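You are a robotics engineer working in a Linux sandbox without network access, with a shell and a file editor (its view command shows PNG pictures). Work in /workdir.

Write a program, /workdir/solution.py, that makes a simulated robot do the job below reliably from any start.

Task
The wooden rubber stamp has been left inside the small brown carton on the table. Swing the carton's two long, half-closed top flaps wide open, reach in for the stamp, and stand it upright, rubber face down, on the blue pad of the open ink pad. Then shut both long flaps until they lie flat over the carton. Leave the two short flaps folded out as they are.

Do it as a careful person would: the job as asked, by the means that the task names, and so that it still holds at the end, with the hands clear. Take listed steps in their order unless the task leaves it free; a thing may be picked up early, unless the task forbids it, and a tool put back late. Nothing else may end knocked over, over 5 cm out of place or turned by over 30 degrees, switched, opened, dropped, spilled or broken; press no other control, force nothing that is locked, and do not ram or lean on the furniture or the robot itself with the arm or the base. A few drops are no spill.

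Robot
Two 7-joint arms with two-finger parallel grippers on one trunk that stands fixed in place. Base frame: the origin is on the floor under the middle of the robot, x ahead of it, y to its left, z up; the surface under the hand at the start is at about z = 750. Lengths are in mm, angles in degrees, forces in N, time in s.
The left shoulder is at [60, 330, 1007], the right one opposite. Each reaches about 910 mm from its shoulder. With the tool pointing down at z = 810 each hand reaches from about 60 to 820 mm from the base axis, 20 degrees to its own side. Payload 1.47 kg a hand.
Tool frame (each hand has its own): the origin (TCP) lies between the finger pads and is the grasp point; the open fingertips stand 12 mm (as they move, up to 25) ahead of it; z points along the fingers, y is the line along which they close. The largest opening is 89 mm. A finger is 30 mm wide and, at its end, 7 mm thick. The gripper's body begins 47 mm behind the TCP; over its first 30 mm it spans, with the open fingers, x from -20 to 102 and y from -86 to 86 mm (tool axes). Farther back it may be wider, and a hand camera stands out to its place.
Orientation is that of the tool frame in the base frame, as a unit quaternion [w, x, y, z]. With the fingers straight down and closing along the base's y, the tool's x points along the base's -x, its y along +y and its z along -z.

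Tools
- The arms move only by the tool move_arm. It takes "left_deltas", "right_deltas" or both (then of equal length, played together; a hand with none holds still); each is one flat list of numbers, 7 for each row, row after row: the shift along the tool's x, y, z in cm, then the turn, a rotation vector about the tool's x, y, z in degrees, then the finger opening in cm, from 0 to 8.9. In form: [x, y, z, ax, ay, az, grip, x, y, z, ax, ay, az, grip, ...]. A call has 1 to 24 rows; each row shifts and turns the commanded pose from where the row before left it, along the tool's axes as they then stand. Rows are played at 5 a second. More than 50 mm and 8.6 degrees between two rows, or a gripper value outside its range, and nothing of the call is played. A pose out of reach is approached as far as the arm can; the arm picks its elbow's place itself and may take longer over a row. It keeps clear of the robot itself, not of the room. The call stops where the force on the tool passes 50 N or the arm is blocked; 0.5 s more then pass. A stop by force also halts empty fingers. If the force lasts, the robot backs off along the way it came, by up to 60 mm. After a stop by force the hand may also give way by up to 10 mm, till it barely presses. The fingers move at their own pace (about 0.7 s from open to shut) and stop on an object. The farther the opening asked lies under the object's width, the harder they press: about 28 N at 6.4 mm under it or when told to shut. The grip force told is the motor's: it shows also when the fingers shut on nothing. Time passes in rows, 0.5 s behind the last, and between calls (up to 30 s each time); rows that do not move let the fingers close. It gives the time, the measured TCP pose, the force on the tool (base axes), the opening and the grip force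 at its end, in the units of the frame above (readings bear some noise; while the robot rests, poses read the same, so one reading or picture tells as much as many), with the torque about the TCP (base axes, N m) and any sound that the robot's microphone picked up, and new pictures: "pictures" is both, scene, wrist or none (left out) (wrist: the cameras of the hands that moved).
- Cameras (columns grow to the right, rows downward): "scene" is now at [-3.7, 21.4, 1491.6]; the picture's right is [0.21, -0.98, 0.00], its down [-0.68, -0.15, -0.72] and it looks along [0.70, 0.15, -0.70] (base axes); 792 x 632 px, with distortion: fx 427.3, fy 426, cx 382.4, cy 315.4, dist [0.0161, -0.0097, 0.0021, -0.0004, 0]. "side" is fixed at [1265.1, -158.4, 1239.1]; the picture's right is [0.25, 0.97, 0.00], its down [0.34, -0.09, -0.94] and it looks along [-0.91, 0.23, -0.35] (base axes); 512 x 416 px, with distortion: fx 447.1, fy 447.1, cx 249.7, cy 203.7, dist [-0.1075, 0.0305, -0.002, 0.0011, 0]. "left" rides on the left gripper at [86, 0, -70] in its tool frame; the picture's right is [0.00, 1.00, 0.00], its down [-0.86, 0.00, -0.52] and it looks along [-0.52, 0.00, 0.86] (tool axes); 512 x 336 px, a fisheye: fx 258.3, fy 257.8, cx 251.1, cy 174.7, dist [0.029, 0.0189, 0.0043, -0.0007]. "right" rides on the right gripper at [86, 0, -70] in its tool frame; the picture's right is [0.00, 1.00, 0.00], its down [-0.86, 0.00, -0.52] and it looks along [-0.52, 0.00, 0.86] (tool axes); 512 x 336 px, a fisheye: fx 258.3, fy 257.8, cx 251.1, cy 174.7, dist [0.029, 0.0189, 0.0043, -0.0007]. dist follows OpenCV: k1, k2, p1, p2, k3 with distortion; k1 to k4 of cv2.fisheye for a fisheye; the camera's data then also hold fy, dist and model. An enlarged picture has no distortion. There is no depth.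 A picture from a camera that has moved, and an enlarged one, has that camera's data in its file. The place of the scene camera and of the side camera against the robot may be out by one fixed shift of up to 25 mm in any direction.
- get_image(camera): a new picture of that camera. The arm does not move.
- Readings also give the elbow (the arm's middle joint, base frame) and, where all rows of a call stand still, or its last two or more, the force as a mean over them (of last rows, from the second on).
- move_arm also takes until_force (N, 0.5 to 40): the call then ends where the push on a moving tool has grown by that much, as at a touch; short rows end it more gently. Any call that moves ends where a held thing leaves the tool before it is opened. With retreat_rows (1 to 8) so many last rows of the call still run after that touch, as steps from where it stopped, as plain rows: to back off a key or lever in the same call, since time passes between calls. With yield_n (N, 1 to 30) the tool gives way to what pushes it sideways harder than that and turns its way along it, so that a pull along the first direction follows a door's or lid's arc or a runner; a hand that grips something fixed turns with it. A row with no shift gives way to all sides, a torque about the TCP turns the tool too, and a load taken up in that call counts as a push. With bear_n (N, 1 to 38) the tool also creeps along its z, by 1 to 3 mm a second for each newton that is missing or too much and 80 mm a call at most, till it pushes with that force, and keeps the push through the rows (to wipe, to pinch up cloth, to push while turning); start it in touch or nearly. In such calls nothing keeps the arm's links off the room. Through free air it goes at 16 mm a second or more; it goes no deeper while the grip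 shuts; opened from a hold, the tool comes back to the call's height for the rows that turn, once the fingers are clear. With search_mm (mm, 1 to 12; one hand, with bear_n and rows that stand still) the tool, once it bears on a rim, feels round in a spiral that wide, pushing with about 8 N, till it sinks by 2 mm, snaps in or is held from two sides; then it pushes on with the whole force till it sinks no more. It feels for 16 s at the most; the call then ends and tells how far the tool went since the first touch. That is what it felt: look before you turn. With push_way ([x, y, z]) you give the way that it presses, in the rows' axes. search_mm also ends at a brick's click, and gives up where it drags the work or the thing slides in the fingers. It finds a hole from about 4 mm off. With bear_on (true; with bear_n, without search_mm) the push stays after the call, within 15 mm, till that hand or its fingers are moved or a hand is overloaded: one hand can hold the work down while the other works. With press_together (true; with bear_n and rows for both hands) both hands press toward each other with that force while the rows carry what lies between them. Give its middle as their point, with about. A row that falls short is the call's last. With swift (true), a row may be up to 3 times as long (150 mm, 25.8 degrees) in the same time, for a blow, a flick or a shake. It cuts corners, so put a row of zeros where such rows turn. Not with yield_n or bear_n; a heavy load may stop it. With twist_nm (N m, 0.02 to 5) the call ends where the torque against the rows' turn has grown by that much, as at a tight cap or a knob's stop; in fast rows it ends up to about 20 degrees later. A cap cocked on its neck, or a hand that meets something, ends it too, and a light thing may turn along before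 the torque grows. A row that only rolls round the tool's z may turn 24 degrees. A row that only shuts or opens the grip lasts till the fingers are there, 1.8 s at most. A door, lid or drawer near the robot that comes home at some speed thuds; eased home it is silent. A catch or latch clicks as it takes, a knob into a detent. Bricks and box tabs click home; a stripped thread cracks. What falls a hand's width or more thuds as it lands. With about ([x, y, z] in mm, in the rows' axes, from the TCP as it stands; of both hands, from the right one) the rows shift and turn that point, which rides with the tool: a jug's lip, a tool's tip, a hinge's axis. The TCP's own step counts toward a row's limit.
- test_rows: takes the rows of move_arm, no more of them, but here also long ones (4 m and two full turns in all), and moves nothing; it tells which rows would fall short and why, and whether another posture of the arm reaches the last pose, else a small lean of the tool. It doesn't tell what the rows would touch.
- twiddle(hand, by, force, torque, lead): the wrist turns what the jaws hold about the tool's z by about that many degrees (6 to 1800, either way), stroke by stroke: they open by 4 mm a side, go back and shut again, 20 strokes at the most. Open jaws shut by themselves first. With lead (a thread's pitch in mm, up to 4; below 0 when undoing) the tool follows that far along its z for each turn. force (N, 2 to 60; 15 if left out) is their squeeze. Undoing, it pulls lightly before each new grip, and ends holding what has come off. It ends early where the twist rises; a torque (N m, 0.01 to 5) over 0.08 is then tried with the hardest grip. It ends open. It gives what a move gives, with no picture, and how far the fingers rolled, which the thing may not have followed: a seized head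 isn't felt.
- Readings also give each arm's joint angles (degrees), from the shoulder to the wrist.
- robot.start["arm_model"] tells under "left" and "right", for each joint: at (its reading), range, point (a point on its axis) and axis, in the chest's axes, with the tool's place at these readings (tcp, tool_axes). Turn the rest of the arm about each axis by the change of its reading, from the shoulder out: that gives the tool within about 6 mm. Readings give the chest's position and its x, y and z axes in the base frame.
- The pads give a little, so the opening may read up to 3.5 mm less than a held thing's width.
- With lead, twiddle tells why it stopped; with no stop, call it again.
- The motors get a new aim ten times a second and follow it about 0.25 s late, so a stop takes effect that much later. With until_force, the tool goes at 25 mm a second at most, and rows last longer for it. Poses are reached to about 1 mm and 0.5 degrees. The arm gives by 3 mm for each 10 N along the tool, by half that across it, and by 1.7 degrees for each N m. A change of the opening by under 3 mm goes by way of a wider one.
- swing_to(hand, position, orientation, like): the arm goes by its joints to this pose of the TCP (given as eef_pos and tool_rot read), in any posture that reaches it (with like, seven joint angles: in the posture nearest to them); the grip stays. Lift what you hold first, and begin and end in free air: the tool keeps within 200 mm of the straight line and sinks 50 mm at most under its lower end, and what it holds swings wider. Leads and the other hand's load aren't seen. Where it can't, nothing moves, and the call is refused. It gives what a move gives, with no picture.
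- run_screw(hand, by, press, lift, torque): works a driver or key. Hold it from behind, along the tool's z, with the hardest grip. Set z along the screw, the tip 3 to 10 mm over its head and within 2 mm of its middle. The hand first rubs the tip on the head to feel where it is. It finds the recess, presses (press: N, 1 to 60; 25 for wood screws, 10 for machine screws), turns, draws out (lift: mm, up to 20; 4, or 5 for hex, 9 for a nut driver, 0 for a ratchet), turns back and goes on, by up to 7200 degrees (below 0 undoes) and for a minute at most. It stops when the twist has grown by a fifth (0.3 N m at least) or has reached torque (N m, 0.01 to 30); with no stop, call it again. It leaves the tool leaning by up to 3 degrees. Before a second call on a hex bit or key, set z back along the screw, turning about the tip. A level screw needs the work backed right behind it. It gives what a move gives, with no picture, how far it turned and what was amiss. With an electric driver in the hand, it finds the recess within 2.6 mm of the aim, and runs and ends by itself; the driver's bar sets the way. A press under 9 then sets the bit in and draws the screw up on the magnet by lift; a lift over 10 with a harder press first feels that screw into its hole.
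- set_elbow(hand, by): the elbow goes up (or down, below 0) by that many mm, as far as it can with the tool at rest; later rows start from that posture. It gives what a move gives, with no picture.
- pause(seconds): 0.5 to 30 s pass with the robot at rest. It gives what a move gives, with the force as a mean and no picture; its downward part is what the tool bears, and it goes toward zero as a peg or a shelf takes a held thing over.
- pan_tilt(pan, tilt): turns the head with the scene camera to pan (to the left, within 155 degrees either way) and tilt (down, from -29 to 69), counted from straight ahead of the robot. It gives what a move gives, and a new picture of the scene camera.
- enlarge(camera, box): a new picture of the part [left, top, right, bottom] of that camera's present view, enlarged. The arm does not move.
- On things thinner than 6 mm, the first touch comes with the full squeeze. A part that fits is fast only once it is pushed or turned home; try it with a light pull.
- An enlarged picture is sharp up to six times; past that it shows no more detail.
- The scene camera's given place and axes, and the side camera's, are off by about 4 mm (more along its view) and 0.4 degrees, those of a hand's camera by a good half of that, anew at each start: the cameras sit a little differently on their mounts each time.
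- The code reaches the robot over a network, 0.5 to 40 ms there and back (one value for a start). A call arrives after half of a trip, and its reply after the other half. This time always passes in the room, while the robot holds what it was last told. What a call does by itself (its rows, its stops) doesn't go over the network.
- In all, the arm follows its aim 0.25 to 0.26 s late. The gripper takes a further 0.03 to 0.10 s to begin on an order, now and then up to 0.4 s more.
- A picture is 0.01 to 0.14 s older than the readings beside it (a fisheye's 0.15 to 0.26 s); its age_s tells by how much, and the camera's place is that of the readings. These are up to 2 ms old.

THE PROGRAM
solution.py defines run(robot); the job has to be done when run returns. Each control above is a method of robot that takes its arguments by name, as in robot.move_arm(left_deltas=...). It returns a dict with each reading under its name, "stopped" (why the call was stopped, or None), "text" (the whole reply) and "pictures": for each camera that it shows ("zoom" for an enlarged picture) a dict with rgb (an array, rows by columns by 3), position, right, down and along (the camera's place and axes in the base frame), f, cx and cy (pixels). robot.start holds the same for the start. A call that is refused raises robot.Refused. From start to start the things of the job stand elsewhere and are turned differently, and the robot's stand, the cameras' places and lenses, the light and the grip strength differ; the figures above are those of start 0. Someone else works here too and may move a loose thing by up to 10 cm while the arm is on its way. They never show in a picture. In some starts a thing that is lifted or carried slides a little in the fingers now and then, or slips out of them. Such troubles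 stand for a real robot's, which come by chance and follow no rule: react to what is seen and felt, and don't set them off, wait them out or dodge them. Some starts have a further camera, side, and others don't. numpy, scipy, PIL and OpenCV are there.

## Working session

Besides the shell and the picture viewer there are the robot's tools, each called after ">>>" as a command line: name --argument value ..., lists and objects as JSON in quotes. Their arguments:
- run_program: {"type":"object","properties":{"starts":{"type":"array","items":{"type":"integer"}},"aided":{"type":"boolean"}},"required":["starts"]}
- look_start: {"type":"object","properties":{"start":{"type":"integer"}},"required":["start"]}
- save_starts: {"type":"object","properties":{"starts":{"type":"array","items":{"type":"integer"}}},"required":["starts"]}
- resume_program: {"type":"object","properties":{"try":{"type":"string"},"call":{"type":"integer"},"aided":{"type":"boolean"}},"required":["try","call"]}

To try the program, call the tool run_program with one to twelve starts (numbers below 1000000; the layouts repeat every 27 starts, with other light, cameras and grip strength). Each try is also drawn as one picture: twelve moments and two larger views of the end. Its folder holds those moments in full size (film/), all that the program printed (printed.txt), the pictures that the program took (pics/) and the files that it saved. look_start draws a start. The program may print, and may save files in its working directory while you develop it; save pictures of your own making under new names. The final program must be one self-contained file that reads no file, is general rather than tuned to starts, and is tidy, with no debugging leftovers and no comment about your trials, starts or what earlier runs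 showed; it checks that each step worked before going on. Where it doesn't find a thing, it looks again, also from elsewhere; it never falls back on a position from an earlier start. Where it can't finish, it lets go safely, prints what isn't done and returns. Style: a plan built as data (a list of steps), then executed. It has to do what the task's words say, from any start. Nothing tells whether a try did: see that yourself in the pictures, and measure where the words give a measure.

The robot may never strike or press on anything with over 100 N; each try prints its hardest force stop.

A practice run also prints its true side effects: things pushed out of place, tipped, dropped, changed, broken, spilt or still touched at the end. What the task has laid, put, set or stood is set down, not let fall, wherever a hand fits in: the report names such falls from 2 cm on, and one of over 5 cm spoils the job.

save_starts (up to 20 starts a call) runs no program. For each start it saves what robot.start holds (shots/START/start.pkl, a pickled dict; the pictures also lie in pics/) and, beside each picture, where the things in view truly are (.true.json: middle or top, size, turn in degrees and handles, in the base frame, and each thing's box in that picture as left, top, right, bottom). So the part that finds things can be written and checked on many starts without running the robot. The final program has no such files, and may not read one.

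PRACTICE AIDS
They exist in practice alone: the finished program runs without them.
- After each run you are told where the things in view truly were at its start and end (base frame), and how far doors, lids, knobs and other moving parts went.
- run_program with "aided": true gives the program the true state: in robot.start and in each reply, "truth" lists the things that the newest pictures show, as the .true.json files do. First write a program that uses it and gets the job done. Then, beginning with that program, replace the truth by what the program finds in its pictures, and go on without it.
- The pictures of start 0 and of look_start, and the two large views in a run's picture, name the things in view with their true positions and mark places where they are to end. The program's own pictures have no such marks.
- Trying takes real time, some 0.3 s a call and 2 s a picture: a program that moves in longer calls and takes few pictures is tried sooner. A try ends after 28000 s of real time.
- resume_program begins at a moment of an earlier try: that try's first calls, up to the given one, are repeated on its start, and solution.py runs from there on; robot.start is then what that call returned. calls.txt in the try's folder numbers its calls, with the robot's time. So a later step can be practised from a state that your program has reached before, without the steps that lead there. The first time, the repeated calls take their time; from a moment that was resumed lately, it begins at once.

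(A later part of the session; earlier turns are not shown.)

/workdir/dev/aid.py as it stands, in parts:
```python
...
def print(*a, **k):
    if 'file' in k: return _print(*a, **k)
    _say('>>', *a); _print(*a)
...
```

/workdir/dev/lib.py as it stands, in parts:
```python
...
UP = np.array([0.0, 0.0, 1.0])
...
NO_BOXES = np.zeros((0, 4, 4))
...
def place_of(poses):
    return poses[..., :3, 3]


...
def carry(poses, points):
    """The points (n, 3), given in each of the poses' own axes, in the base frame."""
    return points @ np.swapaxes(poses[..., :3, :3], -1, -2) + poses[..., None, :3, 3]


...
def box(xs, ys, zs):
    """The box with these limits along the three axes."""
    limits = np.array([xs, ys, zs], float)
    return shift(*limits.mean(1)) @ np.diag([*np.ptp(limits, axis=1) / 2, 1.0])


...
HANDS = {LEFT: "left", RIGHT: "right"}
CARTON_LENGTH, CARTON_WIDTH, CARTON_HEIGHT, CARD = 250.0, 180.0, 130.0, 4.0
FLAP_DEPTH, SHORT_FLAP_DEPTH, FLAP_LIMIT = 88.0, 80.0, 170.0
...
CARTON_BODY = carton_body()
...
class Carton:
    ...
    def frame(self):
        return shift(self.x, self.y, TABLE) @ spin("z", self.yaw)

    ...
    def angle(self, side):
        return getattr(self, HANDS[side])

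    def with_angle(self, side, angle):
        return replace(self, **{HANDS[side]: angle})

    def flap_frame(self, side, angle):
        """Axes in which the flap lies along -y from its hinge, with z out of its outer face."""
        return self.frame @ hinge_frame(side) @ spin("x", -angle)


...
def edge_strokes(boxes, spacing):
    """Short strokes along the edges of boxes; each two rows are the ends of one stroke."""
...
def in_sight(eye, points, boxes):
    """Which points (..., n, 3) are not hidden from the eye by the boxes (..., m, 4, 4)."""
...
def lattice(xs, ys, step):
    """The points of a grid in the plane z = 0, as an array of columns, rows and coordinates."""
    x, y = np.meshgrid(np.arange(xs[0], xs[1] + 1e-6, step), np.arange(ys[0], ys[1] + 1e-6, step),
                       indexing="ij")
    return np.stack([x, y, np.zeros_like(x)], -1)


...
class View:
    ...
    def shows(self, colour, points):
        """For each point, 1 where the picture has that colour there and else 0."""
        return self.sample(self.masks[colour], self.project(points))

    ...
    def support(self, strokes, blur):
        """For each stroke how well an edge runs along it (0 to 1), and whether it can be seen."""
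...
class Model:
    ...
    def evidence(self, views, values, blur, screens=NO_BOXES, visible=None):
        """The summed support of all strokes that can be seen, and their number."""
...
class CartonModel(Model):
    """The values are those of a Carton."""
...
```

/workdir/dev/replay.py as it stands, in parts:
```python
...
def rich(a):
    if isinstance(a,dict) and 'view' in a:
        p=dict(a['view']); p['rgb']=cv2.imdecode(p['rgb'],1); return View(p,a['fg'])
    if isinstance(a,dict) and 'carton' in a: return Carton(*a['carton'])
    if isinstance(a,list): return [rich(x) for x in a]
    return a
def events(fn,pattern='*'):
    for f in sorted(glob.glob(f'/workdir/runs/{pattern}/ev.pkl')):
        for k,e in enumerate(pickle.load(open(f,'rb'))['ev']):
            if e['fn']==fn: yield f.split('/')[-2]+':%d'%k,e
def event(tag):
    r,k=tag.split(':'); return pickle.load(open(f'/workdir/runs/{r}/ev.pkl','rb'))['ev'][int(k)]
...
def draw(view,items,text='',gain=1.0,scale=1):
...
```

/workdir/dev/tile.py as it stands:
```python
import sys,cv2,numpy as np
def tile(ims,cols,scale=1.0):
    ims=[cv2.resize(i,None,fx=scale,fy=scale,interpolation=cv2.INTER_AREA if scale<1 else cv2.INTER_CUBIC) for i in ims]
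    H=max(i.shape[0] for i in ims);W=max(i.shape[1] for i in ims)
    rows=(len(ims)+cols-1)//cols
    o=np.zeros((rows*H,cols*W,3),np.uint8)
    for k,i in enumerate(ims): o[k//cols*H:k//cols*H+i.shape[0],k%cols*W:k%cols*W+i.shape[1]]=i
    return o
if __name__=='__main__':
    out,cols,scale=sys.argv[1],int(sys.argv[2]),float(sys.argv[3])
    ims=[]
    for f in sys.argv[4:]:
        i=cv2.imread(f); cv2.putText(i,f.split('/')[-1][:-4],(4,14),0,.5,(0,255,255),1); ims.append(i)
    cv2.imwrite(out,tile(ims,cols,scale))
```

>>> run_program --starts '[4106,73421,250007,612345,888810,31337]' --aided true

```text
start 4106: the program ran to its end; ended at 36 s after 28 calls; force stops 0; side effects: none; picture: runs/012_start4106/film.png
truly, at the start (base frame, mm): small carton front flap middle [600.0, -149.0, 911.0], turned to 42.0 degrees (shut 0.0, open 170.0); small carton back flap middle [600.0, -31.0, 911.0], turned to 42.0 degrees (shut 0.0, open 170.0); rubber stamp middle [600.0, -90.0, 790.0], turned -90.0 degrees; ink pad top [511.0, 247.0, 764.0], turned -117.0 degrees; small carton left flap middle [435.0, -90.0, 880.0], turned to 170.0 degrees (shut 0.0, open 170.0); wire nippers middle [370.0, 235.0, 754.0], turned -94.0 degrees; blue nipper grip middle [404.0, 230.0, 754.0], turned to 22.0 degrees (shut 22.0, open 0.0); ink pad middle [543.0, 231.0, 758.0], turned -117.0 degrees; small carton middle [600.0, -90.0, 815.0], turned 0.0 degrees; notebook middle [401.0, 450.0, 890.0], turned -86.0 degrees; notebook middle [403.0, 457.0, 903.0], turned -87.0 degrees; notebook middle [406.0, 461.0, 909.0], turned -86.0 degrees; notebook middle [398.0, 455.0, 896.0], turned -86.0 degrees; top blue notebook cover middle [406.0, 463.0, 912.0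], turned to -0.0 degrees (shut 0.0, open 178.0); notebook middle [401.0, 448.0, 883.0], turned -85.0 degrees; notebook middle [402.0, 445.0, 877.0], turned -85.0 degrees
truly, at the end (base frame, mm): small carton front flap middle [600.0, -149.0, 911.0], turned to 42.0 degrees (shut 0.0, open 170.0); small carton back flap middle [600.0, -31.0, 911.0], turned to 42.0 degrees (shut 0.0, open 170.0); rubber stamp middle [600.0, -90.0, 790.0], turned -90.0 degrees; ink pad top [511.0, 247.0, 764.0], turned -117.0 degrees; small carton left flap middle [435.0, -90.0, 880.0], turned to 170.0 degrees (shut 0.0, open 170.0); small carton middle [600.0, -90.0, 815.0], turned 0.0 degrees; small carton right flap middle [765.0, -90.0, 880.0], turned to 170.0 degrees (shut 0.0, open 170.0); wire nippers middle [657.0, -355.0, 754.0], turned 180.0 degrees; ink pad middle [543.0, 231.0, 758.0], turned -117.0 degrees; red nipper grip middle [654.0, -389.0, 754.0], turned to 22.0 degrees (shut 22.0, open 0.0); blue nipper grip middle [404.0, 230.0, 754.0], turned to 22.0 degrees (shut 22.0, open 0.0); wire nippers middle [370.0, 235.0, 754.0], turned -94.0 degrees; top pink notebook cover middle [675.0, -489.0, 783.0], turned to -0.0 degrees (shut 0.0, open 178.0); notebook middle [665.0, -491.0, 780.0], turned -90.0 degrees; notebook middle [666.0, -493.0, 773.0], turned -89.0 degrees; notebook middle [666.0, -492.0, 766.0], turned -90.0 degrees
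truly, parts that move: small carton front flap turns from 0 (shut) to 170 (open) degrees: 42 at the start, 42 to 42 on the way, 42 at the end; small carton back flap turns from 0 (shut) to 170 (open) degrees: 42 at the start, 42 to 42 on the way, 42 at the end; small carton left flap turns from 0 (shut) to 170 (open) degrees: 170 at the start, 170 to 170 on the way, 170 at the end; blue nipper grip turns from 22 (shut) to 0 (open) degrees: 22 at the start, 22 to 22 on the way, 22 at the end; top blue notebook cover turns from 0 (shut) to 178 (open) degrees: -0 at the start, -0 to -0 on the way, -0 at the end; small carton right flap turns from 0 (shut) to 170 (open) degrees: 170 at the start, 170 to 170 on the way, 170 at the end; red nipper grip turns from 22 (shut) to 0 (open) degrees: 22 at the start, 22 to 22 on the way, 22 at the end; top pink notebook cover turns from 0 (shut) to 178 (open) degrees: -0 at the start, -0 to -0 on the way, -0 at the end
open the right long flap: no hand has room to swing the right flap
open the right long flap: no hand has room to swing the right flap
open the right long flap: no hand has room to swing the right flap
open the right long flap: no hand has room to swing the right flap
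open the right long flap: no hand has room to swing the right flap
Not done: open the right long flap; open the left long flap; stand the stamp on the ink pad; fold both long flaps in; shut the left long flap; shut the right long flap; leave the stamp standing on the ink pad.

start 73421: the program ran to its end; ended at 238 s after 153 calls; force stops 0; side effects: none; picture: runs/012_start73421/film.png
truly, at the start (base frame, mm): small carton front flap middle [650.0, -149.0, 911.0], turned to 42.0 degrees (shut 0.0, open 170.0); small carton back flap middle [650.0, -31.0, 911.0], turned to 42.0 degrees (shut 0.0, open 170.0); rubber stamp middle [650.0, -90.0, 790.0], turned -90.0 degrees; ink pad top [708.0, 381.0, 764.0], turned 90.0 degrees; small carton left flap middle [485.0, -90.0, 880.0], turned to 170.0 degrees (shut 0.0, open 170.0); top blue notebook cover middle [456.0, 463.0, 912.0], turned to -0.0 degrees (shut 0.0, open 178.0); notebook middle [456.0, 461.0, 909.0], turned -86.0 degrees; notebook middle [453.0, 457.0, 903.0], turned -87.0 degrees; notebook middle [448.0, 455.0, 896.0], turned -86.0 degrees; notebook middle [451.0, 450.0, 890.0], turned -86.0 degrees; wire nippers middle [420.0, 235.0, 754.0], turned -94.0 degrees; notebook middle [451.0, 448.0, 883.0], turned -85.0 degrees; notebook middle [452.0, 445.0, 877.0], turned -85.0 degrees; notebook middle [453.0, 444.0, 870.0], turned -86.0 degrees; blue nipper grip middle [454.0, 230.0, 754.0], turned to 22.0 degrees (shut 22.0, open 0.0); notebook middle [451.0, 440.0, 864.0], turned -86.0 degrees
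truly, at the end (base frame, mm): small carton front flap middle [650.0, -135.0, 882.0], turned to -0.0 degrees (shut 0.0, open 170.0); small carton back flap middle [650.0, -43.0, 882.0], turned to -0.0 degrees (shut 0.0, open 170.0); rubber stamp middle [707.0, 381.0, 800.0], turned -90.0 degrees; ink pad top [708.0, 381.0, 764.0], turned 90.0 degrees; notebook middle [724.0, 573.0, 948.0], turned -93.0 degrees; top purple notebook cover middle [724.0, 575.0, 951.0], turned to -0.0 degrees (shut 0.0, open 178.0); notebook middle [725.0, 574.0, 935.0], turned -91.0 degrees; notebook middle [724.0, 583.0, 942.0], turned 87.0 degrees; notebook middle [727.0, 573.0, 922.0], turned -93.0 degrees; notebook middle [723.0, 570.0, 909.0], turned -91.0 degrees; notebook middle [725.0, 583.0, 928.0], turned 88.0 degrees; notebook middle [722.0, 583.0, 915.0], turned 88.0 degrees; notebook middle [725.0, 570.0, 896.0], turned -90.0 degrees; notebook middle [723.0, 582.0, 902.0], turned 90.0 degrees; notebook middle [725.0, 568.0, 883.0], turned -92.0 degrees; notebook middle [723.0, 581.0, 889.0], turned 88.0 degrees
truly, parts that move: small carton front flap turns from 0 (shut) to 170 (open) degrees: 42 at the start, -0 to 166.3 on the way, -0 at the end; small carton back flap turns from 0 (shut) to 170 (open) degrees: 42 at the start, -0 to 166.7 on the way, -0 at the end; small carton left flap turns from 0 (shut) to 170 (open) degrees: 170 at the start, 170 to 170 on the way, 170 at the end; top blue notebook cover turns from 0 (shut) to 178 (open) degrees: -0 at the start, -0 to -0 on the way, -0 at the end; blue nipper grip turns from 22 (shut) to 0 (open) degrees: 22 at the start, 22 to 22 on the way, 22 at the end; small carton right flap turns from 0 (shut) to 170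 (open) degrees: 170 at the start, 170 to 170 on the way, 170 at the end; red nipper grip turns from 22 (shut) to 0 (open) degrees: 22 at the start, 22 to 22 on the way, 22 at the end; top pink notebook cover turns from 0 (shut) to 178 (open) degrees: -0 at the start, -0 to -0 on the way, -0 at the end
Done.

start 250007: the program ran to its end; ended at 35 s after 28 calls; force stops 0; side effects: none; picture: runs/012_start250007/film.png
truly, at the start (base frame, mm): small carton front flap middle [650.0, -149.0, 911.0], turned to 42.0 degrees (shut 0.0, open 170.0); small carton back flap middle [650.0, -31.0, 911.0], turned to 42.0 degrees (shut 0.0, open 170.0); rubber stamp middle [650.0, -90.0, 790.0], turned -90.0 degrees; ink pad top [576.0, 207.0, 764.0], turned -23.0 degrees; small carton left flap middle [485.0, -90.0, 880.0], turned to 170.0 degrees (shut 0.0, open 170.0); wire nippers middle [420.0, 235.0, 754.0], turned -94.0 degrees; top blue notebook cover middle [456.0, 463.0, 912.0], turned to -0.0 degrees (shut 0.0, open 178.0); notebook middle [456.0, 461.0, 909.0], turned -86.0 degrees; notebook middle [453.0, 457.0, 903.0], turned -87.0 degrees; notebook middle [448.0, 455.0, 896.0], turned -86.0 degrees; notebook middle [451.0, 450.0, 890.0], turned -86.0 degrees; notebook middle [451.0, 448.0, 883.0], turned -85.0 degrees; blue nipper grip middle [453.0, 230.0, 754.0], turned to 22.0 degrees (shut 22.0, open 0.0); notebook middle [452.0, 445.0, 877.0], turned -85.0 degrees; notebook middle [453.0, 444.0, 870.0], turned -86.0 degrees; notebook middle [450.0, 440.0, 864.0], turned -86.0 degrees
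truly, at the end (base frame, mm): small carton front flap middle [650.0, -149.0, 911.0], turned to 42.0 degrees (shut 0.0, open 170.0); small carton back flap middle [650.0, -31.0, 911.0], turned to 42.0 degrees (shut 0.0, open 170.0); rubber stamp middle [650.0, -90.0, 790.0], turned -90.0 degrees; ink pad top [576.0, 207.0, 764.0], turned -23.0 degrees; small carton left flap middle [485.0, -90.0, 880.0], turned to 170.0 degrees (shut 0.0, open 170.0); small carton middle [650.0, -90.0, 815.0], turned 0.0 degrees; small carton right flap middle [815.0, -90.0, 880.0], turned to 170.0 degrees (shut 0.0, open 170.0); ink pad middle [590.0, 240.0, 758.0], turned -23.0 degrees; wire nippers middle [707.0, -355.0, 754.0], turned 180.0 degrees; blue nipper grip middle [453.0, 230.0, 754.0], turned to 22.0 degrees (shut 22.0, open 0.0); red nipper grip middle [704.0, -389.0, 754.0], turned to 22.0 degrees (shut 22.0, open 0.0); wire nippers middle [420.0, 235.0, 754.0], turned -94.0 degrees; top pink notebook cover middle [725.0, -489.0, 783.0], turned to -0.0 degrees (shut 0.0, open 178.0); notebook middle [715.0, -491.0, 780.0], turned -90.0 degrees; wire offcut middle [384.0, 282.0, 754.0], turned -30.0 degrees; notebook middle [716.0, -492.0, 773.0], turned -89.0 degrees
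truly, parts that move: small carton front flap turns from 0 (shut) to 170 (open) degrees: 42 at the start, 42 to 42 on the way, 42 at the end; small carton back flap turns from 0 (shut) to 170 (open) degrees: 42 at the start, 42 to 42 on the way, 42 at the end; small carton left flap turns from 0 (shut) to 170 (open) degrees: 170 at the start, 170 to 170 on the way, 170 at the end; top blue notebook cover turns from 0 (shut) to 178 (open) degrees: -0 at the start, -0 to -0 on the way, -0 at the end; blue nipper grip turns from 22 (shut) to 0 (open) degrees: 22 at the start, 22 to 22 on the way, 22 at the end; small carton right flap turns from 0 (shut) to 170 (open) degrees: 170 at the start, 170 to 170 on the way, 170 at the end; red nipper grip turns from 22 (shut) to 0 (open) degrees: 22 at the start, 22 to 22 on the way, 22 at the end; top pink notebook cover turns from 0 (shut) to 178 (open) degrees: -0 at the start, -0 to -0 on the way, -0 at the end
open the right long flap: no hand has room to swing the right flap
open the right long flap: no hand has room to swing the right flap
open the right long flap: no hand has room to swing the right flap
open the right long flap: no hand has room to swing the right flap
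open the right long flap: no hand has room to swing the right flap
Not done: open the right long flap; open the left long flap; stand the stamp on the ink pad; fold both long flaps in; shut the left long flap; shut the right long flap; leave the stamp standing on the ink pad.

start 612345: the program ran to its end; ended at 34 s after 28 calls; force stops 0; side effects: none; picture: runs/012_start612345/film.png
truly, at the start (base frame, mm): small carton front flap middle [650.0, -99.0, 911.0], turned to 42.0 degrees (shut 0.0, open 170.0); small carton back flap middle [650.0, 19.0, 911.0], turned to 42.0 degrees (shut 0.0, open 170.0); rubber stamp middle [650.0, -40.0, 790.0], turned -90.0 degrees; ink pad top [581.0, 238.0, 764.0], turned -161.0 degrees; small carton left flap middle [485.0, -40.0, 880.0], turned to 170.0 degrees (shut 0.0, open 170.0); small carton middle [650.0, -40.0, 815.0], turned 0.0 degrees
truly, at the end (base frame, mm): small carton front flap middle [650.0, -99.0, 911.0], turned to 42.0 degrees (shut 0.0, open 170.0); small carton back flap middle [650.0, 19.0, 911.0], turned to 42.0 degrees (shut 0.0, open 170.0); rubber stamp middle [650.0, -40.0, 790.0], turned -90.0 degrees; ink pad top [581.0, 238.0, 764.0], turned -161.0 degrees; small carton left flap middle [485.0, -40.0, 880.0], turned to 170.0 degrees (shut 0.0, open 170.0); small carton middle [650.0, -40.0, 815.0], turned 0.0 degrees; ink pad middle [593.0, 204.0, 758.0], turned -161.0 degrees; small carton right flap middle [815.0, -40.0, 880.0], turned to 170.0 degrees (shut 0.0, open 170.0); wire nippers middle [707.0, -305.0, 754.0], turned 180.0 degrees; blue nipper grip middle [454.0, 280.0, 754.0], turned to 22.0 degrees (shut 22.0, open 0.0); red nipper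 grip middle [704.0, -339.0, 754.0], turned to 22.0 degrees (shut 22.0, open 0.0); wire nippers middle [420.0, 285.0, 754.0], turned -94.0 degrees; top pink notebook cover middle [725.0, -439.0, 783.0], turned to -0.0 degrees (shut 0.0, open 178.0); notebook middle [715.0, -441.0, 780.0], turned -90.0 degrees; notebook middle [716.0, -443.0, 773.0], turned -89.0 degrees; notebook middle [716.0, -442.0, 766.0], turned -90.0 degrees
truly, parts that move: small carton front flap turns from 0 (shut) to 170 (open) degrees: 42 at the start, 42 to 42 on the way, 42 at the end; small carton back flap turns from 0 (shut) to 170 (open) degrees: 42 at the start, 42 to 42 on the way, 42 at the end; small carton left flap turns from 0 (shut) to 170 (open) degrees: 170 at the start, 170 to 170 on the way, 170 at the end; top blue notebook cover turns from 0 (shut) to 178 (open) degrees: -0 at the start, -0 to -0 on the way, -0 at the end; small carton right flap turns from 0 (shut) to 170 (open) degrees: 170 at the start, 170 to 170 on the way, 170 at the end; blue nipper grip turns from 22 (shut) to 0 (open) degrees: 22 at the start, 22 to 22 on the way, 22 at the end; red nipper grip turns from 22 (shut) to 0 (open) degrees: 22 at the start, 22 to 22 on the way, 22 at the end; top pink notebook cover turns from 0 (shut) to 178 (open) degrees: -0 at the start, -0 to -0 on the way, -0 at the end
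open the right long flap: no hand has room to swing the right flap
open the right long flap: no hand has room to swing the right flap
open the right long flap: no hand has room to swing the right flap
open the right long flap: no hand has room to swing the right flap
open the right long flap: no hand has room to swing the right flap
Not done: open the right long flap; open the left long flap; stand the stamp on the ink pad; fold both long flaps in; shut the left long flap; shut the right long flap; leave the stamp standing on the ink pad.

start 888810: the program ran to its end; ended at 236 s after 153 calls; force stops 0; side effects: none; picture: runs/012_start888810/film.png
truly, at the start (base frame, mm): small carton front flap middle [600.0, -199.0, 911.0], turned to 42.0 degrees (shut 0.0, open 170.0); small carton back flap middle [600.0, -81.0, 911.0], turned to 42.0 degrees (shut 0.0, open 170.0); rubber stamp middle [600.0, -140.0, 790.0], turned -90.0 degrees; ink pad top [484.0, 165.0, 764.0], turned -99.0 degrees; small carton left flap middle [435.0, -140.0, 880.0], turned to 170.0 degrees (shut 0.0, open 170.0); wire nippers middle [370.0, 185.0, 754.0], turned -94.0 degrees; blue nipper grip middle [404.0, 180.0, 754.0], turned to 22.0 degrees (shut 22.0, open 0.0); ink pad middle [520.0, 159.0, 758.0], turned -99.0 degrees; top blue notebook cover middle [406.0, 413.0, 912.0], turned to -0.0 degrees (shut 0.0, open 178.0); notebook middle [406.0, 411.0, 909.0], turned -86.0 degrees; notebook middle [403.0, 407.0, 903.0], turned -87.0 degrees; notebook middle [401.0, 400.0, 890.0], turned -86.0 degrees; notebook middle [398.0, 405.0, 896.0], turned -86.0 degrees; notebook middle [401.0, 398.0, 883.0], turned -85.0 degrees; notebook middle [402.0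, 395.0, 877.0], turned -85.0 degrees; notebook middle [403.0, 394.0, 870.0], turned -86.0 degrees
truly, at the end (base frame, mm): small carton front flap middle [600.0, -186.0, 882.0], turned to -0.0 degrees (shut 0.0, open 170.0); small carton back flap middle [600.0, -94.0, 882.0], turned to -0.0 degrees (shut 0.0, open 170.0); rubber stamp middle [484.0, 164.0, 800.0], turned -99.0 degrees; ink pad top [485.0, 165.0, 764.0], turned -99.0 degrees; small carton left flap middle [436.0, -140.0, 880.0], turned to 170.0 degrees (shut 0.0, open 170.0); notebook middle [406.0, 411.0, 909.0], turned -86.0 degrees; top blue notebook cover middle [406.0, 413.0, 912.0], turned to -0.0 degrees (shut 0.0, open 178.0); notebook middle [403.0, 407.0, 903.0], turned -87.0 degrees; notebook middle [401.0, 400.0, 890.0], turned -86.0 degrees; notebook middle [398.0, 405.0, 896.0], turned -86.0 degrees; notebook middle [401.0, 398.0, 883.0], turned -85.0 degrees; notebook middle [402.0, 395.0, 877.0], turned -85.0 degrees; notebook middle [403.0, 394.0, 870.0], turned -86.0 degrees; notebook middle [401.0, 390.0, 864.0], turned -86.0 degrees; notebook middle [403.0, 389.0, 857.0], turned -85.0 degrees; notebook middle [400.0, 384.0, 851.0], turned -85.0 degrees
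truly, parts that move: small carton front flap turns from 0 (shut) to 170 (open) degrees: 42 at the start, -0 to 165.5 on the way, -0 at the end; small carton back flap turns from 0 (shut) to 170 (open) degrees: 42 at the start, -0 to 166.2 on the way, -0 at the end; small carton left flap turns from 0 (shut) to 170 (open) degrees: 170 at the start, 170 to 170 on the way, 170 at the end; blue nipper grip turns from 22 (shut) to 0 (open) degrees: 22 at the start, 22 to 22 on the way, 22 at the end; top blue notebook cover turns from 0 (shut) to 178 (open) degrees: -0 at the start, -0 to -0 on the way, -0 at the end; small carton right flap turns from 0 (shut) to 170 (open) degrees: 170 at the start, 170 to 170 on the way, 170 at the end; red nipper grip turns from 22 (shut) to 0 (open) degrees: 22 at the start, 22 to 22 on the way, 22 at the end; top pink notebook cover turns from 0 (shut) to 178 (open) degrees: -0 at the start, -0 to -0 on the way, -0 at the end
Done.

start 31337: the program ran to its end; ended at 231 s after 153 calls; force stops 0; side effects: none; picture: runs/012_start31337/film.png
truly, at the start (base frame, mm): small carton front flap middle [650.0, -149.0, 911.0], turned to 42.0 degrees (shut 0.0, open 170.0); small carton back flap middle [650.0, -31.0, 911.0], turned to 42.0 degrees (shut 0.0, open 170.0); rubber stamp middle [650.0, -90.0, 790.0], turned -90.0 degrees; ink pad top [639.0, 144.0, 764.0], turned 9.0 degrees; small carton left flap middle [485.0, -90.0, 880.0], turned to 170.0 degrees (shut 0.0, open 170.0)
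truly, at the end (base frame, mm): small carton front flap middle [650.0, -134.0, 882.0], turned to -0.0 degrees (shut 0.0, open 170.0); small carton back flap middle [650.0, -42.0, 882.0], turned to -0.0 degrees (shut 0.0, open 170.0); rubber stamp middle [640.0, 145.0, 800.0], turned -172.0 degrees; ink pad top [639.0, 144.0, 764.0], turned 9.0 degrees; small carton left flap middle [485.0, -88.0, 880.0], turned to 170.0 degrees (shut 0.0, open 170.0); ink pad middle [633.0, 179.0, 758.0], turned 9.0 degrees; blue nipper grip middle [454.0, 230.0, 754.0], turned to 22.0 degrees (shut 22.0, open 0.0); small carton middle [650.0, -88.0, 815.0], turned 0.0 degrees; wire nippers middle [420.0, 235.0, 754.0], turned -94.0 degrees; small carton right flap middle [815.0, -88.0, 880.0], turned to 170.0 degrees (shut 0.0, open 170.0); notebook middle [456.0, 461.0, 909.0], turned -86.0 degrees; top blue notebook cover middle [456.0, 463.0, 912.0], turned to -0.0 degrees (shut 0.0, open 178.0); notebook middle [453.0, 457.0, 903.0], turned -87.0 degrees; notebook middle [451.0, 450.0, 890.0], turned -86.0 degrees; notebook middle [452.0, 445.0, 877.0], turned -85.0 degrees; notebook middle [451.0, 448.0, 883.0], turned -85.0 degrees
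truly, parts that move: small carton front flap turns from 0 (shut) to 170 (open) degrees: 42 at the start, -0 to 165 on the way, -0 at the end; small carton back flap turns from 0 (shut) to 170 (open) degrees: 42 at the start, -0 to 166.4 on the way, -0 at the end; small carton left flap turns from 0 (shut) to 170 (open) degrees: 170 at the start, 170 to 170 on the way, 170 at the end; top blue notebook cover turns from 0 (shut) to 178 (open) degrees: -0 at the start, -0 to -0 on the way, -0 at the end; small carton right flap turns from 0 (shut) to 170 (open) degrees: 170 at the start, 170 to 170 on the way, 170 at the end; blue nipper grip turns from 22 (shut) to 0 (open) degrees: 22 at the start, 22 to 22 on the way, 22 at the end; red nipper grip turns from 22 (shut) to 0 (open) degrees: 22 at the start, 22 to 22 on the way, 22 at the end; top pink notebook cover turns from 0 (shut) to 178 (open) degrees: -0 at the start, -0 to -0 on the way, -0 at the end
Done.
```

```bash
cd /workdir && grep -H "fit_carton\|fit_pad" runs/012_start{4106,250007,612345}/log.txt | cut -c1-150 | awk 'NR%9<5'; for s in 73421 888810 31337; do grep -H "err\|MOVED\|sound\|heard" runs/012_start$s/log.txt | cut -c15-150; done
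```

```text
runs/012_start4106/log.txt:  fit_carton 0 err (array([  2.4,   0.7,  -0.4,   0.5, -34.5]), array([600., -90.,   0.,  42.,  42.])) 2.1s
runs/012_start4106/log.txt:  fit_pad 1 err [ 2.5 -1.   0. ] [ 0.   0.  -0.4] 0.3s
runs/012_start4106/log.txt:  fit_pad 2 err [ 2.4 -1.   0. ] [ 0.   0.  -0.1] 0.3s
runs/012_start4106/log.txt:  fit_carton 3 err (array([  2.4,   0.3,   0.4,   0.5, -34.5]), array([600., -90.,   0.,  42.,  42.])) 1.9s
runs/012_start4106/log.txt:  fit_carton 8 err (array([  3. ,   0.3,   0.3,   0.5, -34.5]), array([600., -90.,   0.,  42.,  42.])) 1.8s
runs/012_start250007/log.txt:  fit_carton 0 err (array([2.3, 0.8, 0. , 0.5, 0.5]), array([650., -90.,   0.,  42.,  42.])) 1.9s
runs/012_start250007/log.txt:  fit_pad 1 err [1.2 1.  0. ] [0.  0.  0.3] 0.4s
runs/012_start250007/log.txt:  fit_pad 2 err [1.2 0.7 0. ] [0.  0.  0.3] 0.3s
runs/012_start250007/log.txt:  fit_carton 3 err (array([ 1.2, -0.8,  0. ,  0.5, -2. ]), array([650., -90.,   0.,  42.,  42.])) 2.1s
runs/012_start250007/log.txt:  fit_carton 8 err (array([ 1.1, -0.9, -0. ,  0.5, -2. ]), array([650., -90.,   0.,  42.,  42.])) 1.9s
runs/012_start612345/log.txt:  fit_carton 0 err (array([1.1, 2. , 0.2, 0.5, 0.5]), array([650., -40.,   0.,  42.,  42.])) 1.9s
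runs/012_start612345/log.txt:  fit_pad 1 err [-1.2  0.8  0. ] [0.  0.  0.1] 0.3s
runs/012_start612345/log.txt:  fit_carton 2 err (array([ 0.7,  1.6,  0. ,  0.5, -2. ]), array([650., -40.,   0.,  42.,  42.])) 2.0s
runs/012_start612345/log.txt:  fit_carton 3 err (array([ 0.7,  1.7,  0. ,  0.5, -2. ]), array([650., -40.,   0.,  42.,  42.])) 1.9s
73421/log.txt:  fit_carton 0 err (array([ 2.4,  2.5, -0.2, -2. , -2. ]), array([650., -90.,   0.,  42.,  42.])) 2.0s
73421/log.txt:  fit_pad 1 err [0.6 3.6 0. ] [ 0.   0.  -0.7] 0.4s
73421/log.txt:  fit_pad 2 err [0.4 3.8 0. ] [ 0.   0.  -0.7] 0.3s
73421/log.txt:  fit_carton 3 err (array([ 2.3,  2.5,  0. , -2. , -2. ]), array([650., -90.,   0.,  42.,  42.])) 1.9s
73421/log.txt:  fit_carton 4 err (array([ 1.1,  0.5,  0.5, -2. , -2. ]), array([650., -90.,   0.,  42.,  42.])) 1.2s
73421/log.txt:  fit_carton 5 err (array([ 1.8,  2.6,  0. , -1.9,  3.8]), array([650. , -90. ,   0. ,  41.9, 166.2])) 1.8s
73421/log.txt:  fit_carton 6 err (array([ 1.7,  2.6,  0. , -1.9,  3.8]), array([650. , -90. ,   0. ,  41.9, 166.2])) 1.8s
73421/log.txt:  fit_carton 7 err (array([ 1.7,  3.8, -0.1, -1.9,  3.8]), array([650. , -90. ,   0. ,  41.9, 166.2])) 1.2s
73421/log.txt:  fit_carton 8 err (array([ 2.8,  2. , -0.3,  3.3,  3.7]), array([650. , -89. ,   0. , 166.7, 166.3])) 1.8s
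73421/log.txt:  find_stamp 9 err [1.2 4.1 0. ] [ 0.   0.  -0.3] 2.6s
73421/log.txt:  find_stamp 10 err [-0.9  3.7  0. ] [0.  0.  0.2] 1.1s
73421/log.txt:  find_stamp 11 err [-1.   3.2  0. ] [ 0.   0.  -0.8] 0.9s
73421/log.txt:  MOVED rubber stamp [650.0, -89.0, 790.0] [650.0, -85.0, 791.0] -89.0 1 since 68
73421/log.txt:  fit_held_stamp 12 err [-0.9  5.1 -1.8] [-1.7  5.4 -2.5] 1.3s
73421/log.txt:  fit_held_stamp 13 err [ 0.4  5.5 -3.7] [-2.   7.3 -0.8] 1.2s
73421/log.txt:  fit_pad 14 err [-0.2  3.4  0. ] [ 0.   0.  -0.7] 0.3s
73421/log.txt:  find_stamp 15 err [-0.2  3.6  0. ] [ 0.   0.  -0.3] 1.8s
73421/log.txt:  fit_pad 16 err [-0.3  3.5  0. ] [ 0.   0.  -0.1] 0.3s
73421/log.txt:  fit_carton 17 err (array([ 2.4,  1. , -0.1,  3.3,  3.7]), array([650. , -88. ,   0. , 166.7, 166.3])) 1.6s
73421/log.txt:  fit_carton 18 err (array([ 1.6,  3. , -0.2,  3.3,  3.7]), array([650. , -88. ,   0. , 166.7, 166.3])) 1.2s
73421/log.txt:  fit_carton 19 err (array([ 2. ,  3.2, -0. , -0.4,  0.1]), array([650. , -89. ,   0. ,  70.4,  67.4])) 1.8s
73421/log.txt:  fit_carton 20 err (array([ 2. ,  3.6,  0.2, -0.4,  0.1]), array([650. , -89. ,   0. ,  70.4,  67.4])) 1.8s
73421/log.txt:  fit_carton 21 err (array([ 3.3,  3.7, -0.8, -0.4,  0.1]), array([650. , -89. ,   0. ,  70.4,  67.4])) 1.2s
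73421/log.txt:  120 194s move_ l [640 -73 913] h0 t35 w0.0 F1.0 J [ 26  34  16  90 -51  39  74] e1220 stopped in row 13 (left hand): the
73421/log.txt:  fit_carton 22 err (array([0.8, 3.8, 0. , 0. , 0.1]), array([650. , -89. ,   0. ,  -0. ,  67.4])) 1.8s
73421/log.txt:  fit_carton 23 err (array([ 0.9,  3.7, -0.2,  0. ,  0.1]), array([650. , -89. ,   0. ,  -0. ,  67.4])) 1.8s
73421/log.txt:  fit_carton 24 err (array([ 2.6,  2.4, -0.8,  0. ,  0.1]), array([650. , -89. ,   0. ,  -0. ,  67.4])) 1.1s
73421/log.txt:  140 222s move_ r [638 -96 912] h0 t35 w0.1 F0.8 J [ 14  17   9 116 -49  20  64] e1272 stopped in row 12 (right hand): th
73421/log.txt:  fit_carton 25 err (array([1.3, 3.2, 0.1, 0. , 0. ]), array([650., -89.,   0.,  -0.,  -0.])) 2.0s
73421/log.txt:  find_stamp 26 err [-0.9  3.2  0. ] [ 0.  0. -0.] 1.5s
73421/log.txt:  fit_pad 27 err [-0.7  2.7  0. ] [ 0.   0.  -0.5] 0.3s
888810/log.txt:  fit_carton 0 err (array([-0.4,  0.1, -0.2,  0.5, -2. ]), array([ 600., -140.,    0.,   42.,   42.])) 2.0s
888810/log.txt:  fit_pad 1 err [ 0.7 -1.5  0. ] [ 0.   0.  -0.1] 0.3s
888810/log.txt:  fit_carton 2 err (array([ 0. ,  0.5, -0.2,  0.5,  0.5]), array([ 600., -140.,    0.,   42.,   42.])) 1.9s
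888810/log.txt:  fit_carton 3 err (array([ 1.2, -0.3, -0.2,  0.5,  0.5]), array([ 600., -140.,    0.,   42.,   42.])) 1.2s
888810/log.txt:  fit_carton 4 err (array([ 0.9,  1.3, -0.4, -1.9, -0.4]), array([ 600. , -140. ,    0. ,   41.9,  165.4])) 1.8s
888810/log.txt:  fit_carton 5 err (array([ 0.9,  1.3, -0.4, -1.9, -0.4]), array([ 600. , -140. ,    0. ,   41.9,  165.4])) 1.7s
888810/log.txt:  fit_carton 6 err (array([ 0.9,  1.7, -0.1, -1.9, -0.4]), array([ 600. , -140. ,    0. ,   41.9,  165.4])) 1.2s
888810/log.txt:  fit_carton 7 err (array([ 0.6,  0.4, -0.1, -1.1, -0.5]), array([ 600. , -140. ,    0. ,  166.1,  165.5])) 1.8s
888810/log.txt:  find_stamp 8 err [-0.5 -0.5  0. ] [ 0.   0.  -1.3] 2.6s
888810/log.txt:  find_stamp 9 err [-0.3 -1.3  0. ] [0.  0.  0.4] 0.9s
888810/log.txt:  find_stamp 10 err [-0.6 -0.9  0. ] [0.  0.  0.1] 0.8s
888810/log.txt:  fit_held_stamp 11 err [-0.1  0.1  0.7] [0.2 0.5 1. ] 1.0s
888810/log.txt:  fit_held_stamp 12 err [ 0.4 -1.2 -0.4] [ 0.8 -0.3  0.7] 1.4s
888810/log.txt:  fit_pad 13 err [-0.4 -1.9  0. ] [0.  0.  1.4] 0.3s
888810/log.txt:  find_stamp 14 err [-0.3 -0.9  0. ] [ 0.   0.  -0.1] 1.1s
888810/log.txt:  fit_pad 15 err [-0.1 -1.2  0. ] [ 0.   0.  -0.1] 0.3s
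888810/log.txt:  fit_carton 16 err (array([ 1. ,  0.5, -0.1, -1.2, -0.5]), array([ 600. , -140. ,    0. ,  166.2,  165.5])) 1.7s
888810/log.txt:  fit_carton 17 err (array([ 0.6, -2.2, -0.2, -1.2, -0.5]), array([ 600. , -140. ,    0. ,  166.2,  165.5])) 1.2s
888810/log.txt:  fit_carton 18 err (array([0.7, 0.6, 0.1, 0.8, 0.3]), array([ 600. , -140. ,    0. ,   69.2,   69.7])) 1.9s
888810/log.txt:  fit_carton 19 err (array([ 0.7,  0.6,  0.1, -1.7,  0.3]), array([ 600. , -140. ,    0. ,   69.2,   69.7])) 1.6s
888810/log.txt:  fit_carton 20 err (array([ 0.3,  1.4,  0.2, -1.7,  0.3]), array([ 600. , -140. ,    0. ,   69.2,   69.7])) 1.2s
888810/log.txt:  120 193s move_ l [ 592 -126  912] h0 t34 w0.0 F1.3 J [ 38  34  10  88 -48  42  78] e1222 stopped in row 12 (left hand):
888810/log.txt:  fit_carton 21 err (array([-0.2,  1.1, -0.1,  0. ,  0.4]), array([ 600. , -140. ,    0. ,   -0. ,   69.6])) 1.9s
888810/log.txt:  fit_carton 22 err (array([-0.3,  1.1, -0.1,  0. ,  0.4]), array([ 600. , -140. ,    0. ,   -0. ,   69.6])) 1.8s
888810/log.txt:  fit_carton 23 err (array([-0.3,  0.3,  0.2,  0. ,  0.4]), array([ 600. , -140. ,    0. ,   -0. ,   69.6])) 1.1s
888810/log.txt:  140 222s move_ r [ 588 -153  912] h0 t35 w0.0 F1.4 J [ -1   7  18 130 -54  15  66] e1291 stopped in row 12 (right hand)
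888810/log.txt:  fit_carton 24 err (array([ 0.1,  1.1, -0.1,  0. ,  0. ]), array([ 600., -140.,    0.,   -0.,   -0.])) 1.8s
888810/log.txt:  find_stamp 25 err [-0.3 -1.2  0. ] [ 0.   0.  -1.3] 1.0s
888810/log.txt:  fit_pad 26 err [ 0.2 -1.6  0. ] [ 0.   0.  -0.1] 0.3s
31337/log.txt:  fit_carton 0 err (array([  1.9,   2.8,   0. , -34.5,   0.5]), array([650., -90.,   0.,  42.,  42.])) 1.9s
31337/log.txt:  fit_pad 1 err [ 0.2 -1.3  0. ] [0.  0.  0.1] 0.3s
31337/log.txt:  fit_carton 2 err (array([  2.4,   2.8,   0. , -34.5,   0.5]), array([650., -90.,   0.,  42.,  42.])) 2.0s
31337/log.txt:  fit_carton 3 err (array([  2.6,   2. ,   0.2, -34.5,   0.5]), array([650., -90.,   0.,  42.,  42.])) 1.4s
31337/log.txt:  fit_carton 4 err (array([ 3.8,  1.3, -0.1,  0.6, -2.4]), array([650. , -90. ,   0. ,  41.9, 164.9])) 1.9s
31337/log.txt:  fit_carton 5 err (array([ 3.4,  1.3,  0.2,  0.6, -2.4]), array([650. , -90. ,   0. ,  41.9, 164.9])) 1.7s
31337/log.txt:  fit_carton 6 err (array([ 2.6,  2. ,  0.1,  0.6, -2.4]), array([650. , -90. ,   0. ,  41.9, 164.9])) 1.1s
31337/log.txt:  fit_carton 7 err (array([ 3.1,  2.1,  0.3, -3.8, -2.4]), array([650. , -88. ,   0. , 166.3, 164.9])) 1.9s
31337/log.txt:  find_stamp 8 err [ 0.2 -0.2  0. ] [0.  0.  0.4] 2.7s
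31337/log.txt:  find_stamp 9 err [-0.  -1.3  0. ] [0.  0.  0.9] 0.9s
31337/log.txt:  find_stamp 10 err [ 0.2 -0.6  0. ] [0.  0.  0.6] 0.9s
31337/log.txt:  fit_held_stamp 11 err [-1.2  0.5 -0.1] [-1.8  0.8  0.4] 1.1s
31337/log.txt:  fit_held_stamp 12 err [ 0.1 -2.2  1.1] [ 2.4 -0.1  0.7] 1.2s
31337/log.txt:  fit_pad 13 err [-0.  -0.1  0. ] [ 0.   0.  -0.8] 0.3s
31337/log.txt:  find_stamp 14 err [-0.2 -0.7  0. ] [ 0.   0.  -0.6] 1.5s
31337/log.txt:  fit_pad 15 err [ 0.  -1.2  0. ] [ 0.  0. -0.] 0.3s
31337/log.txt:  fit_carton 16 err (array([ 3.1,  2.1,  0.3, -3.9, -2.5]), array([650. , -88. ,   0. , 166.4, 165. ])) 1.6s
31337/log.txt:  fit_carton 17 err (array([-0.9,  1.7,  0.3, -3.9, -2.5]), array([650. , -88. ,   0. , 166.4, 165. ])) 1.1s
31337/log.txt:  fit_carton 18 err (array([1.6, 1.3, 0.7, 0. , 1. ]), array([650., -88.,   0.,  70.,  69.])) 1.9s
31337/log.txt:  fit_carton 19 err (array([1.3, 1.2, 0.7, 0. , 1. ]), array([650., -88.,   0.,  70.,  69.])) 1.7s
31337/log.txt:  fit_carton 20 err (array([2.6, 2. , 0.2, 0. , 1. ]), array([650., -88.,   0.,  70.,  69.])) 1.1s
31337/log.txt:  120 188s move_ l [642 -77 913] h1 t34 w0.2 F1.7 J [ 18  38  28  87 -59  45  77] e1212 stopped in row 12 (left hand): the
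31337/log.txt:  fit_carton 21 err (array([ 2.2,  2.9, -0.3,  2.5,  1. ]), array([650., -88.,   0.,  -0.,  69.])) 1.8s
31337/log.txt:  fit_carton 22 err (array([ 2.2,  2.9, -0.4,  2.5,  1. ]), array([650., -88.,   0.,  -0.,  69.])) 1.8s
31337/log.txt:  fit_carton 23 err (array([2.2, 2.2, 0.5, 2.5, 1. ]), array([650., -88.,   0.,  -0.,  69.])) 1.2s
31337/log.txt:  140 217s move_ r [644 -96 912] h0 t35 w0.1 F1.3 J [ 14  18   9 114 -49  21  65] e1268 stopped in row 14 (right hand): th
31337/log.txt:  fit_carton 24 err (array([1.4, 2.9, 0.1, 2.5, 0. ]), array([650., -88.,   0.,  -0.,  -0.])) 1.8s
31337/log.txt:  find_stamp 25 err [ 0.1 -0.7  0. ] [0.  0.  0.3] 1.1s
31337/log.txt:  fit_pad 26 err [ 0.2 -1.6  0. ] [0.  0.  0.1] 0.3s
```

```bash
cd /workdir/dev && cat > t_scan.py <<'E'
from replay import *
ims=[]
for tag in sys.argv[1:]:
    e=event(tag); a=rich(e['args']); t=rich(e['truth']); r=rich(e['result'])
    m=CartonModel()
    for v in a[0]:
        ims.append(draw(v,[(m,r.values,(0,0,255),NO_BOXES)],tag,scale=1.5))
    for flap in HANDS:
        angles=np.arange(0,171,2.5); c=replace(r,left=t.left,right=t.right)
        trials=np.array([c.with_angle(flap,x).values for x in angles])
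        tot,cnt=m.evidence(a[0],trials,1.5)
        s=tot-.25*cnt
        print(tag,flap,t.angle(flap),(s-s.max())[:24].round(0).astype(int))
cv2.imwrite('t.png',tile(ims,2))
E
python3 t_scan.py 012_start4106:0 012_start31337:0
```

```text
012_start4106:0 1 42.0 [-37 -35 -24 -11 -12 -18 -33 -36 -35 -35 -35 -35 -25 -26 -26 -25 -10   0 -20 -44 -47 -55 -63 -71]
012_start4106:0 -1 42.0 [-25 -24 -12   0  -4 -10 -31 -31 -30 -28 -26 -26 -27 -18 -18 -16  -4  -4 -24 -39 -38 -43 -55 -65]
012_start31337:0 1 42.0 [-20 -19 -11  -6   0  -7 -23 -23 -22 -23 -23 -24 -14 -15 -16 -14  -6  -4 -24 -34 -40 -39 -49 -57]
012_start31337:0 -1 42.0 [-37 -36 -28 -14  -7 -13 -23 -40 -38 -35 -34 -36 -37 -27 -25 -24 -10   0 -15 -38 -47 -52 -60 -72]
```

View /workdir/dev/t.png

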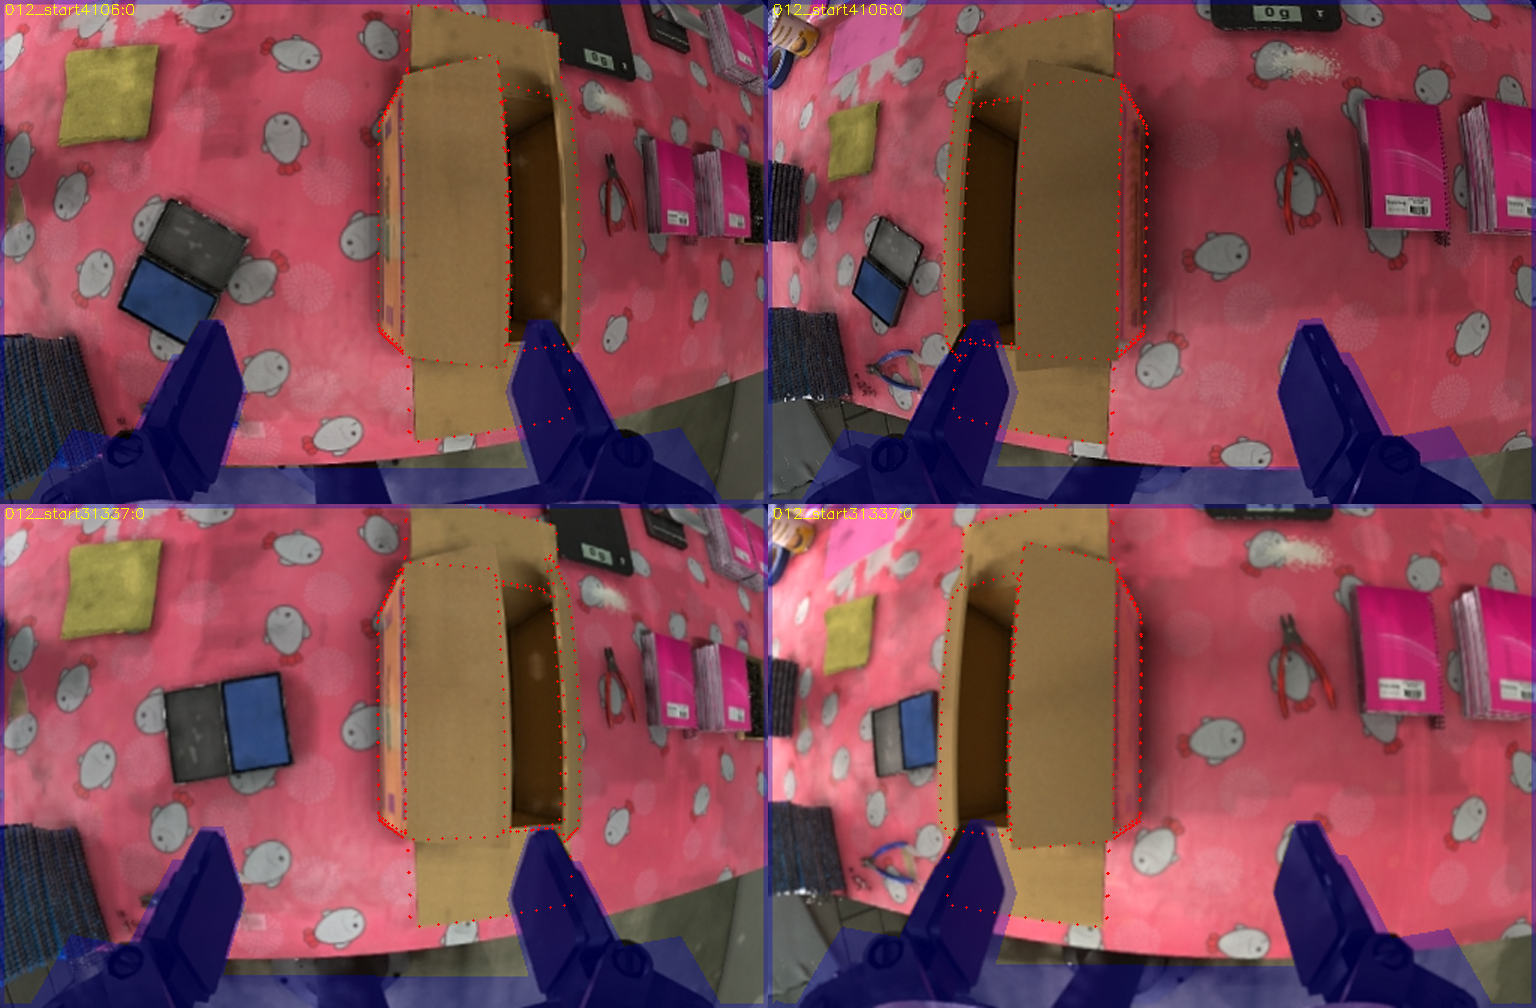

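```bash
cd /workdir/dev && cat > t_scan2.py <<'E'
from replay import *
import os
OUT=edge_strokes([box((-125,125),(-FLAP_DEPTH,0),(0,0))],12)
OUT=OUT.reshape(-1,2,3); OUT=np.unique(OUT.round(3),axis=0); OUT=OUT[OUT[:,0,1]<-8].reshape(-1,3)
FACE=lattice((-100, 100), (-78, -18), 20).reshape(-1, 3)
def scan(views,carton,flap,pad=4,base=.25,blur=1.5,dark=0):
    angles=np.arange(0,171,1.)
    frames=carton.flap_frame(flap,angles)
    other=carton.flap_frame(-flap,carton.angle(-flap))@box((-125,125),(-FLAP_DEPTH-pad,0),(-pad,CARD+pad))
    screens=np.concatenate([carton.frame@CARTON_BODY,[other]])
    s=0
    for v in views:
        sup,seen=v.support(carry(frames,np.array([OUT,OUT+CARD*UP])[:,None]),blur)
        seen=seen[0]*in_sight(v.eye,carry(frames,OUT[::2]+CARD/2*UP),screens)
        s=s+((sup.max(0)-base)*seen).sum(-1)
        face=carry(frames,FACE+CARD*UP)
        vis=in_sight(v.eye,face,screens)
        s=s-(v.shows('cloth',face)*vis).sum(-1)*.5
        if dark: s=s-dark*(v.shows('dark',face)*vis).sum(-1)*(((v.eye-place_of(frames))*frames[:,:3,2]).sum(-1)>0)
    return angles,s
EV=[]
for tag,e in events('fit_carton','01[12]*'):
    if not e['args'][2] or e['result'] is None: continue
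    t=rich(e['truth']); r=rich(e['result'])
    if EV and EV[-1][0].split(':')[0]==tag.split(':')[0] and np.allclose(EV[-1][2].values,t.values,atol=.2): continue
    EV.append((tag,rich(e['args'])[0],t,replace(r,left=t.left,right=t.right)))
print(len(EV))
for kw in (dict(),dict(pad=0),dict(pad=6),dict(base=.15),dict(base=.35),dict(blur=1),dict(blur=2.2),dict(dark=.5)):
    res=[]
    for tag,views,t,c in EV:
        for flap in HANDS:
            a,s=scan(views,c,flap,**kw); near=np.abs(a-t.angle(flap))<=8
            res.append((t.angle(flap),a[near][s[near].argmax()]-t.angle(flap),s[near].max()-s[~near].max()))
    res=np.array(res); o=[]
    for lo,hi in ((-1,20),(20,55),(55,100),(100,180)):
        q=res[(res[:,0]>lo)&(res[:,0]<=hi)]; o.append('n%d e%.1f..%.1f m%.1f/%.1f'%(len(q),q[:,1].min(),q[:,1].max(),q[:,2].min(),np.median(q[:,2])))
    print(kw,' | '.join(o),flush=True)
E
timeout 550 python3 t_scan2.py
```

```text
47
{} n21 e0.0..6.0 m2.7/14.8 | n39 e-4.9..2.0 m6.5/12.4 | n9 e-1.4..1.0 m10.4/16.5 | n25 e-4.3..2.8 m4.7/17.0
{'pad': 0} n21 e0.0..4.0 m6.8/17.8 | n39 e-4.9..2.0 m4.1/9.2 | n9 e-1.4..1.0 m10.4/16.5 | n25 e-4.3..2.8 m4.7/17.0
{'pad': 6} n21 e0.0..8.0 m2.7/10.8 | n39 e-4.9..2.0 m8.0/14.4 | n9 e-1.4..1.0 m10.4/16.5 | n25 e-4.3..2.8 m4.7/17.0
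{'base': 0.15} n21 e0.0..6.0 m0.2/14.8 | n39 e-4.9..2.0 m6.2/12.3 | n9 e-1.4..1.0 m10.4/16.5 | n25 e-4.3..2.8 m4.7/17.0
{'base': 0.35} n21 e0.0..6.0 m5.2/14.7 | n39 e-4.9..2.0 m6.8/12.3 | n9 e-1.4..1.0 m10.4/16.5 | n25 e-4.3..2.8 m4.7/17.0
{'blur': 1} n21 e0.0..6.0 m3.6/15.5 | n39 e-4.9..2.0 m6.2/14.0 | n9 e-2.2..3.0 m11.1/16.0 | n25 e-4.3..2.8 m5.4/17.6
{'blur': 2.2} n21 e0.0..6.0 m2.0/12.0 | n39 e-4.9..2.0 m5.6/10.2 | n9 e-1.4..1.0 m9.3/16.6 | n25 e-4.3..3.3 m4.1/14.8
{'dark': 0.5} n21 e0.0..6.0 m2.7/14.7 | n39 e-4.9..2.0 m9.1/22.2 | n9 e-1.4..1.0 m17.0/25.4 | n25 e-4.3..2.8 m4.7/17.7
```

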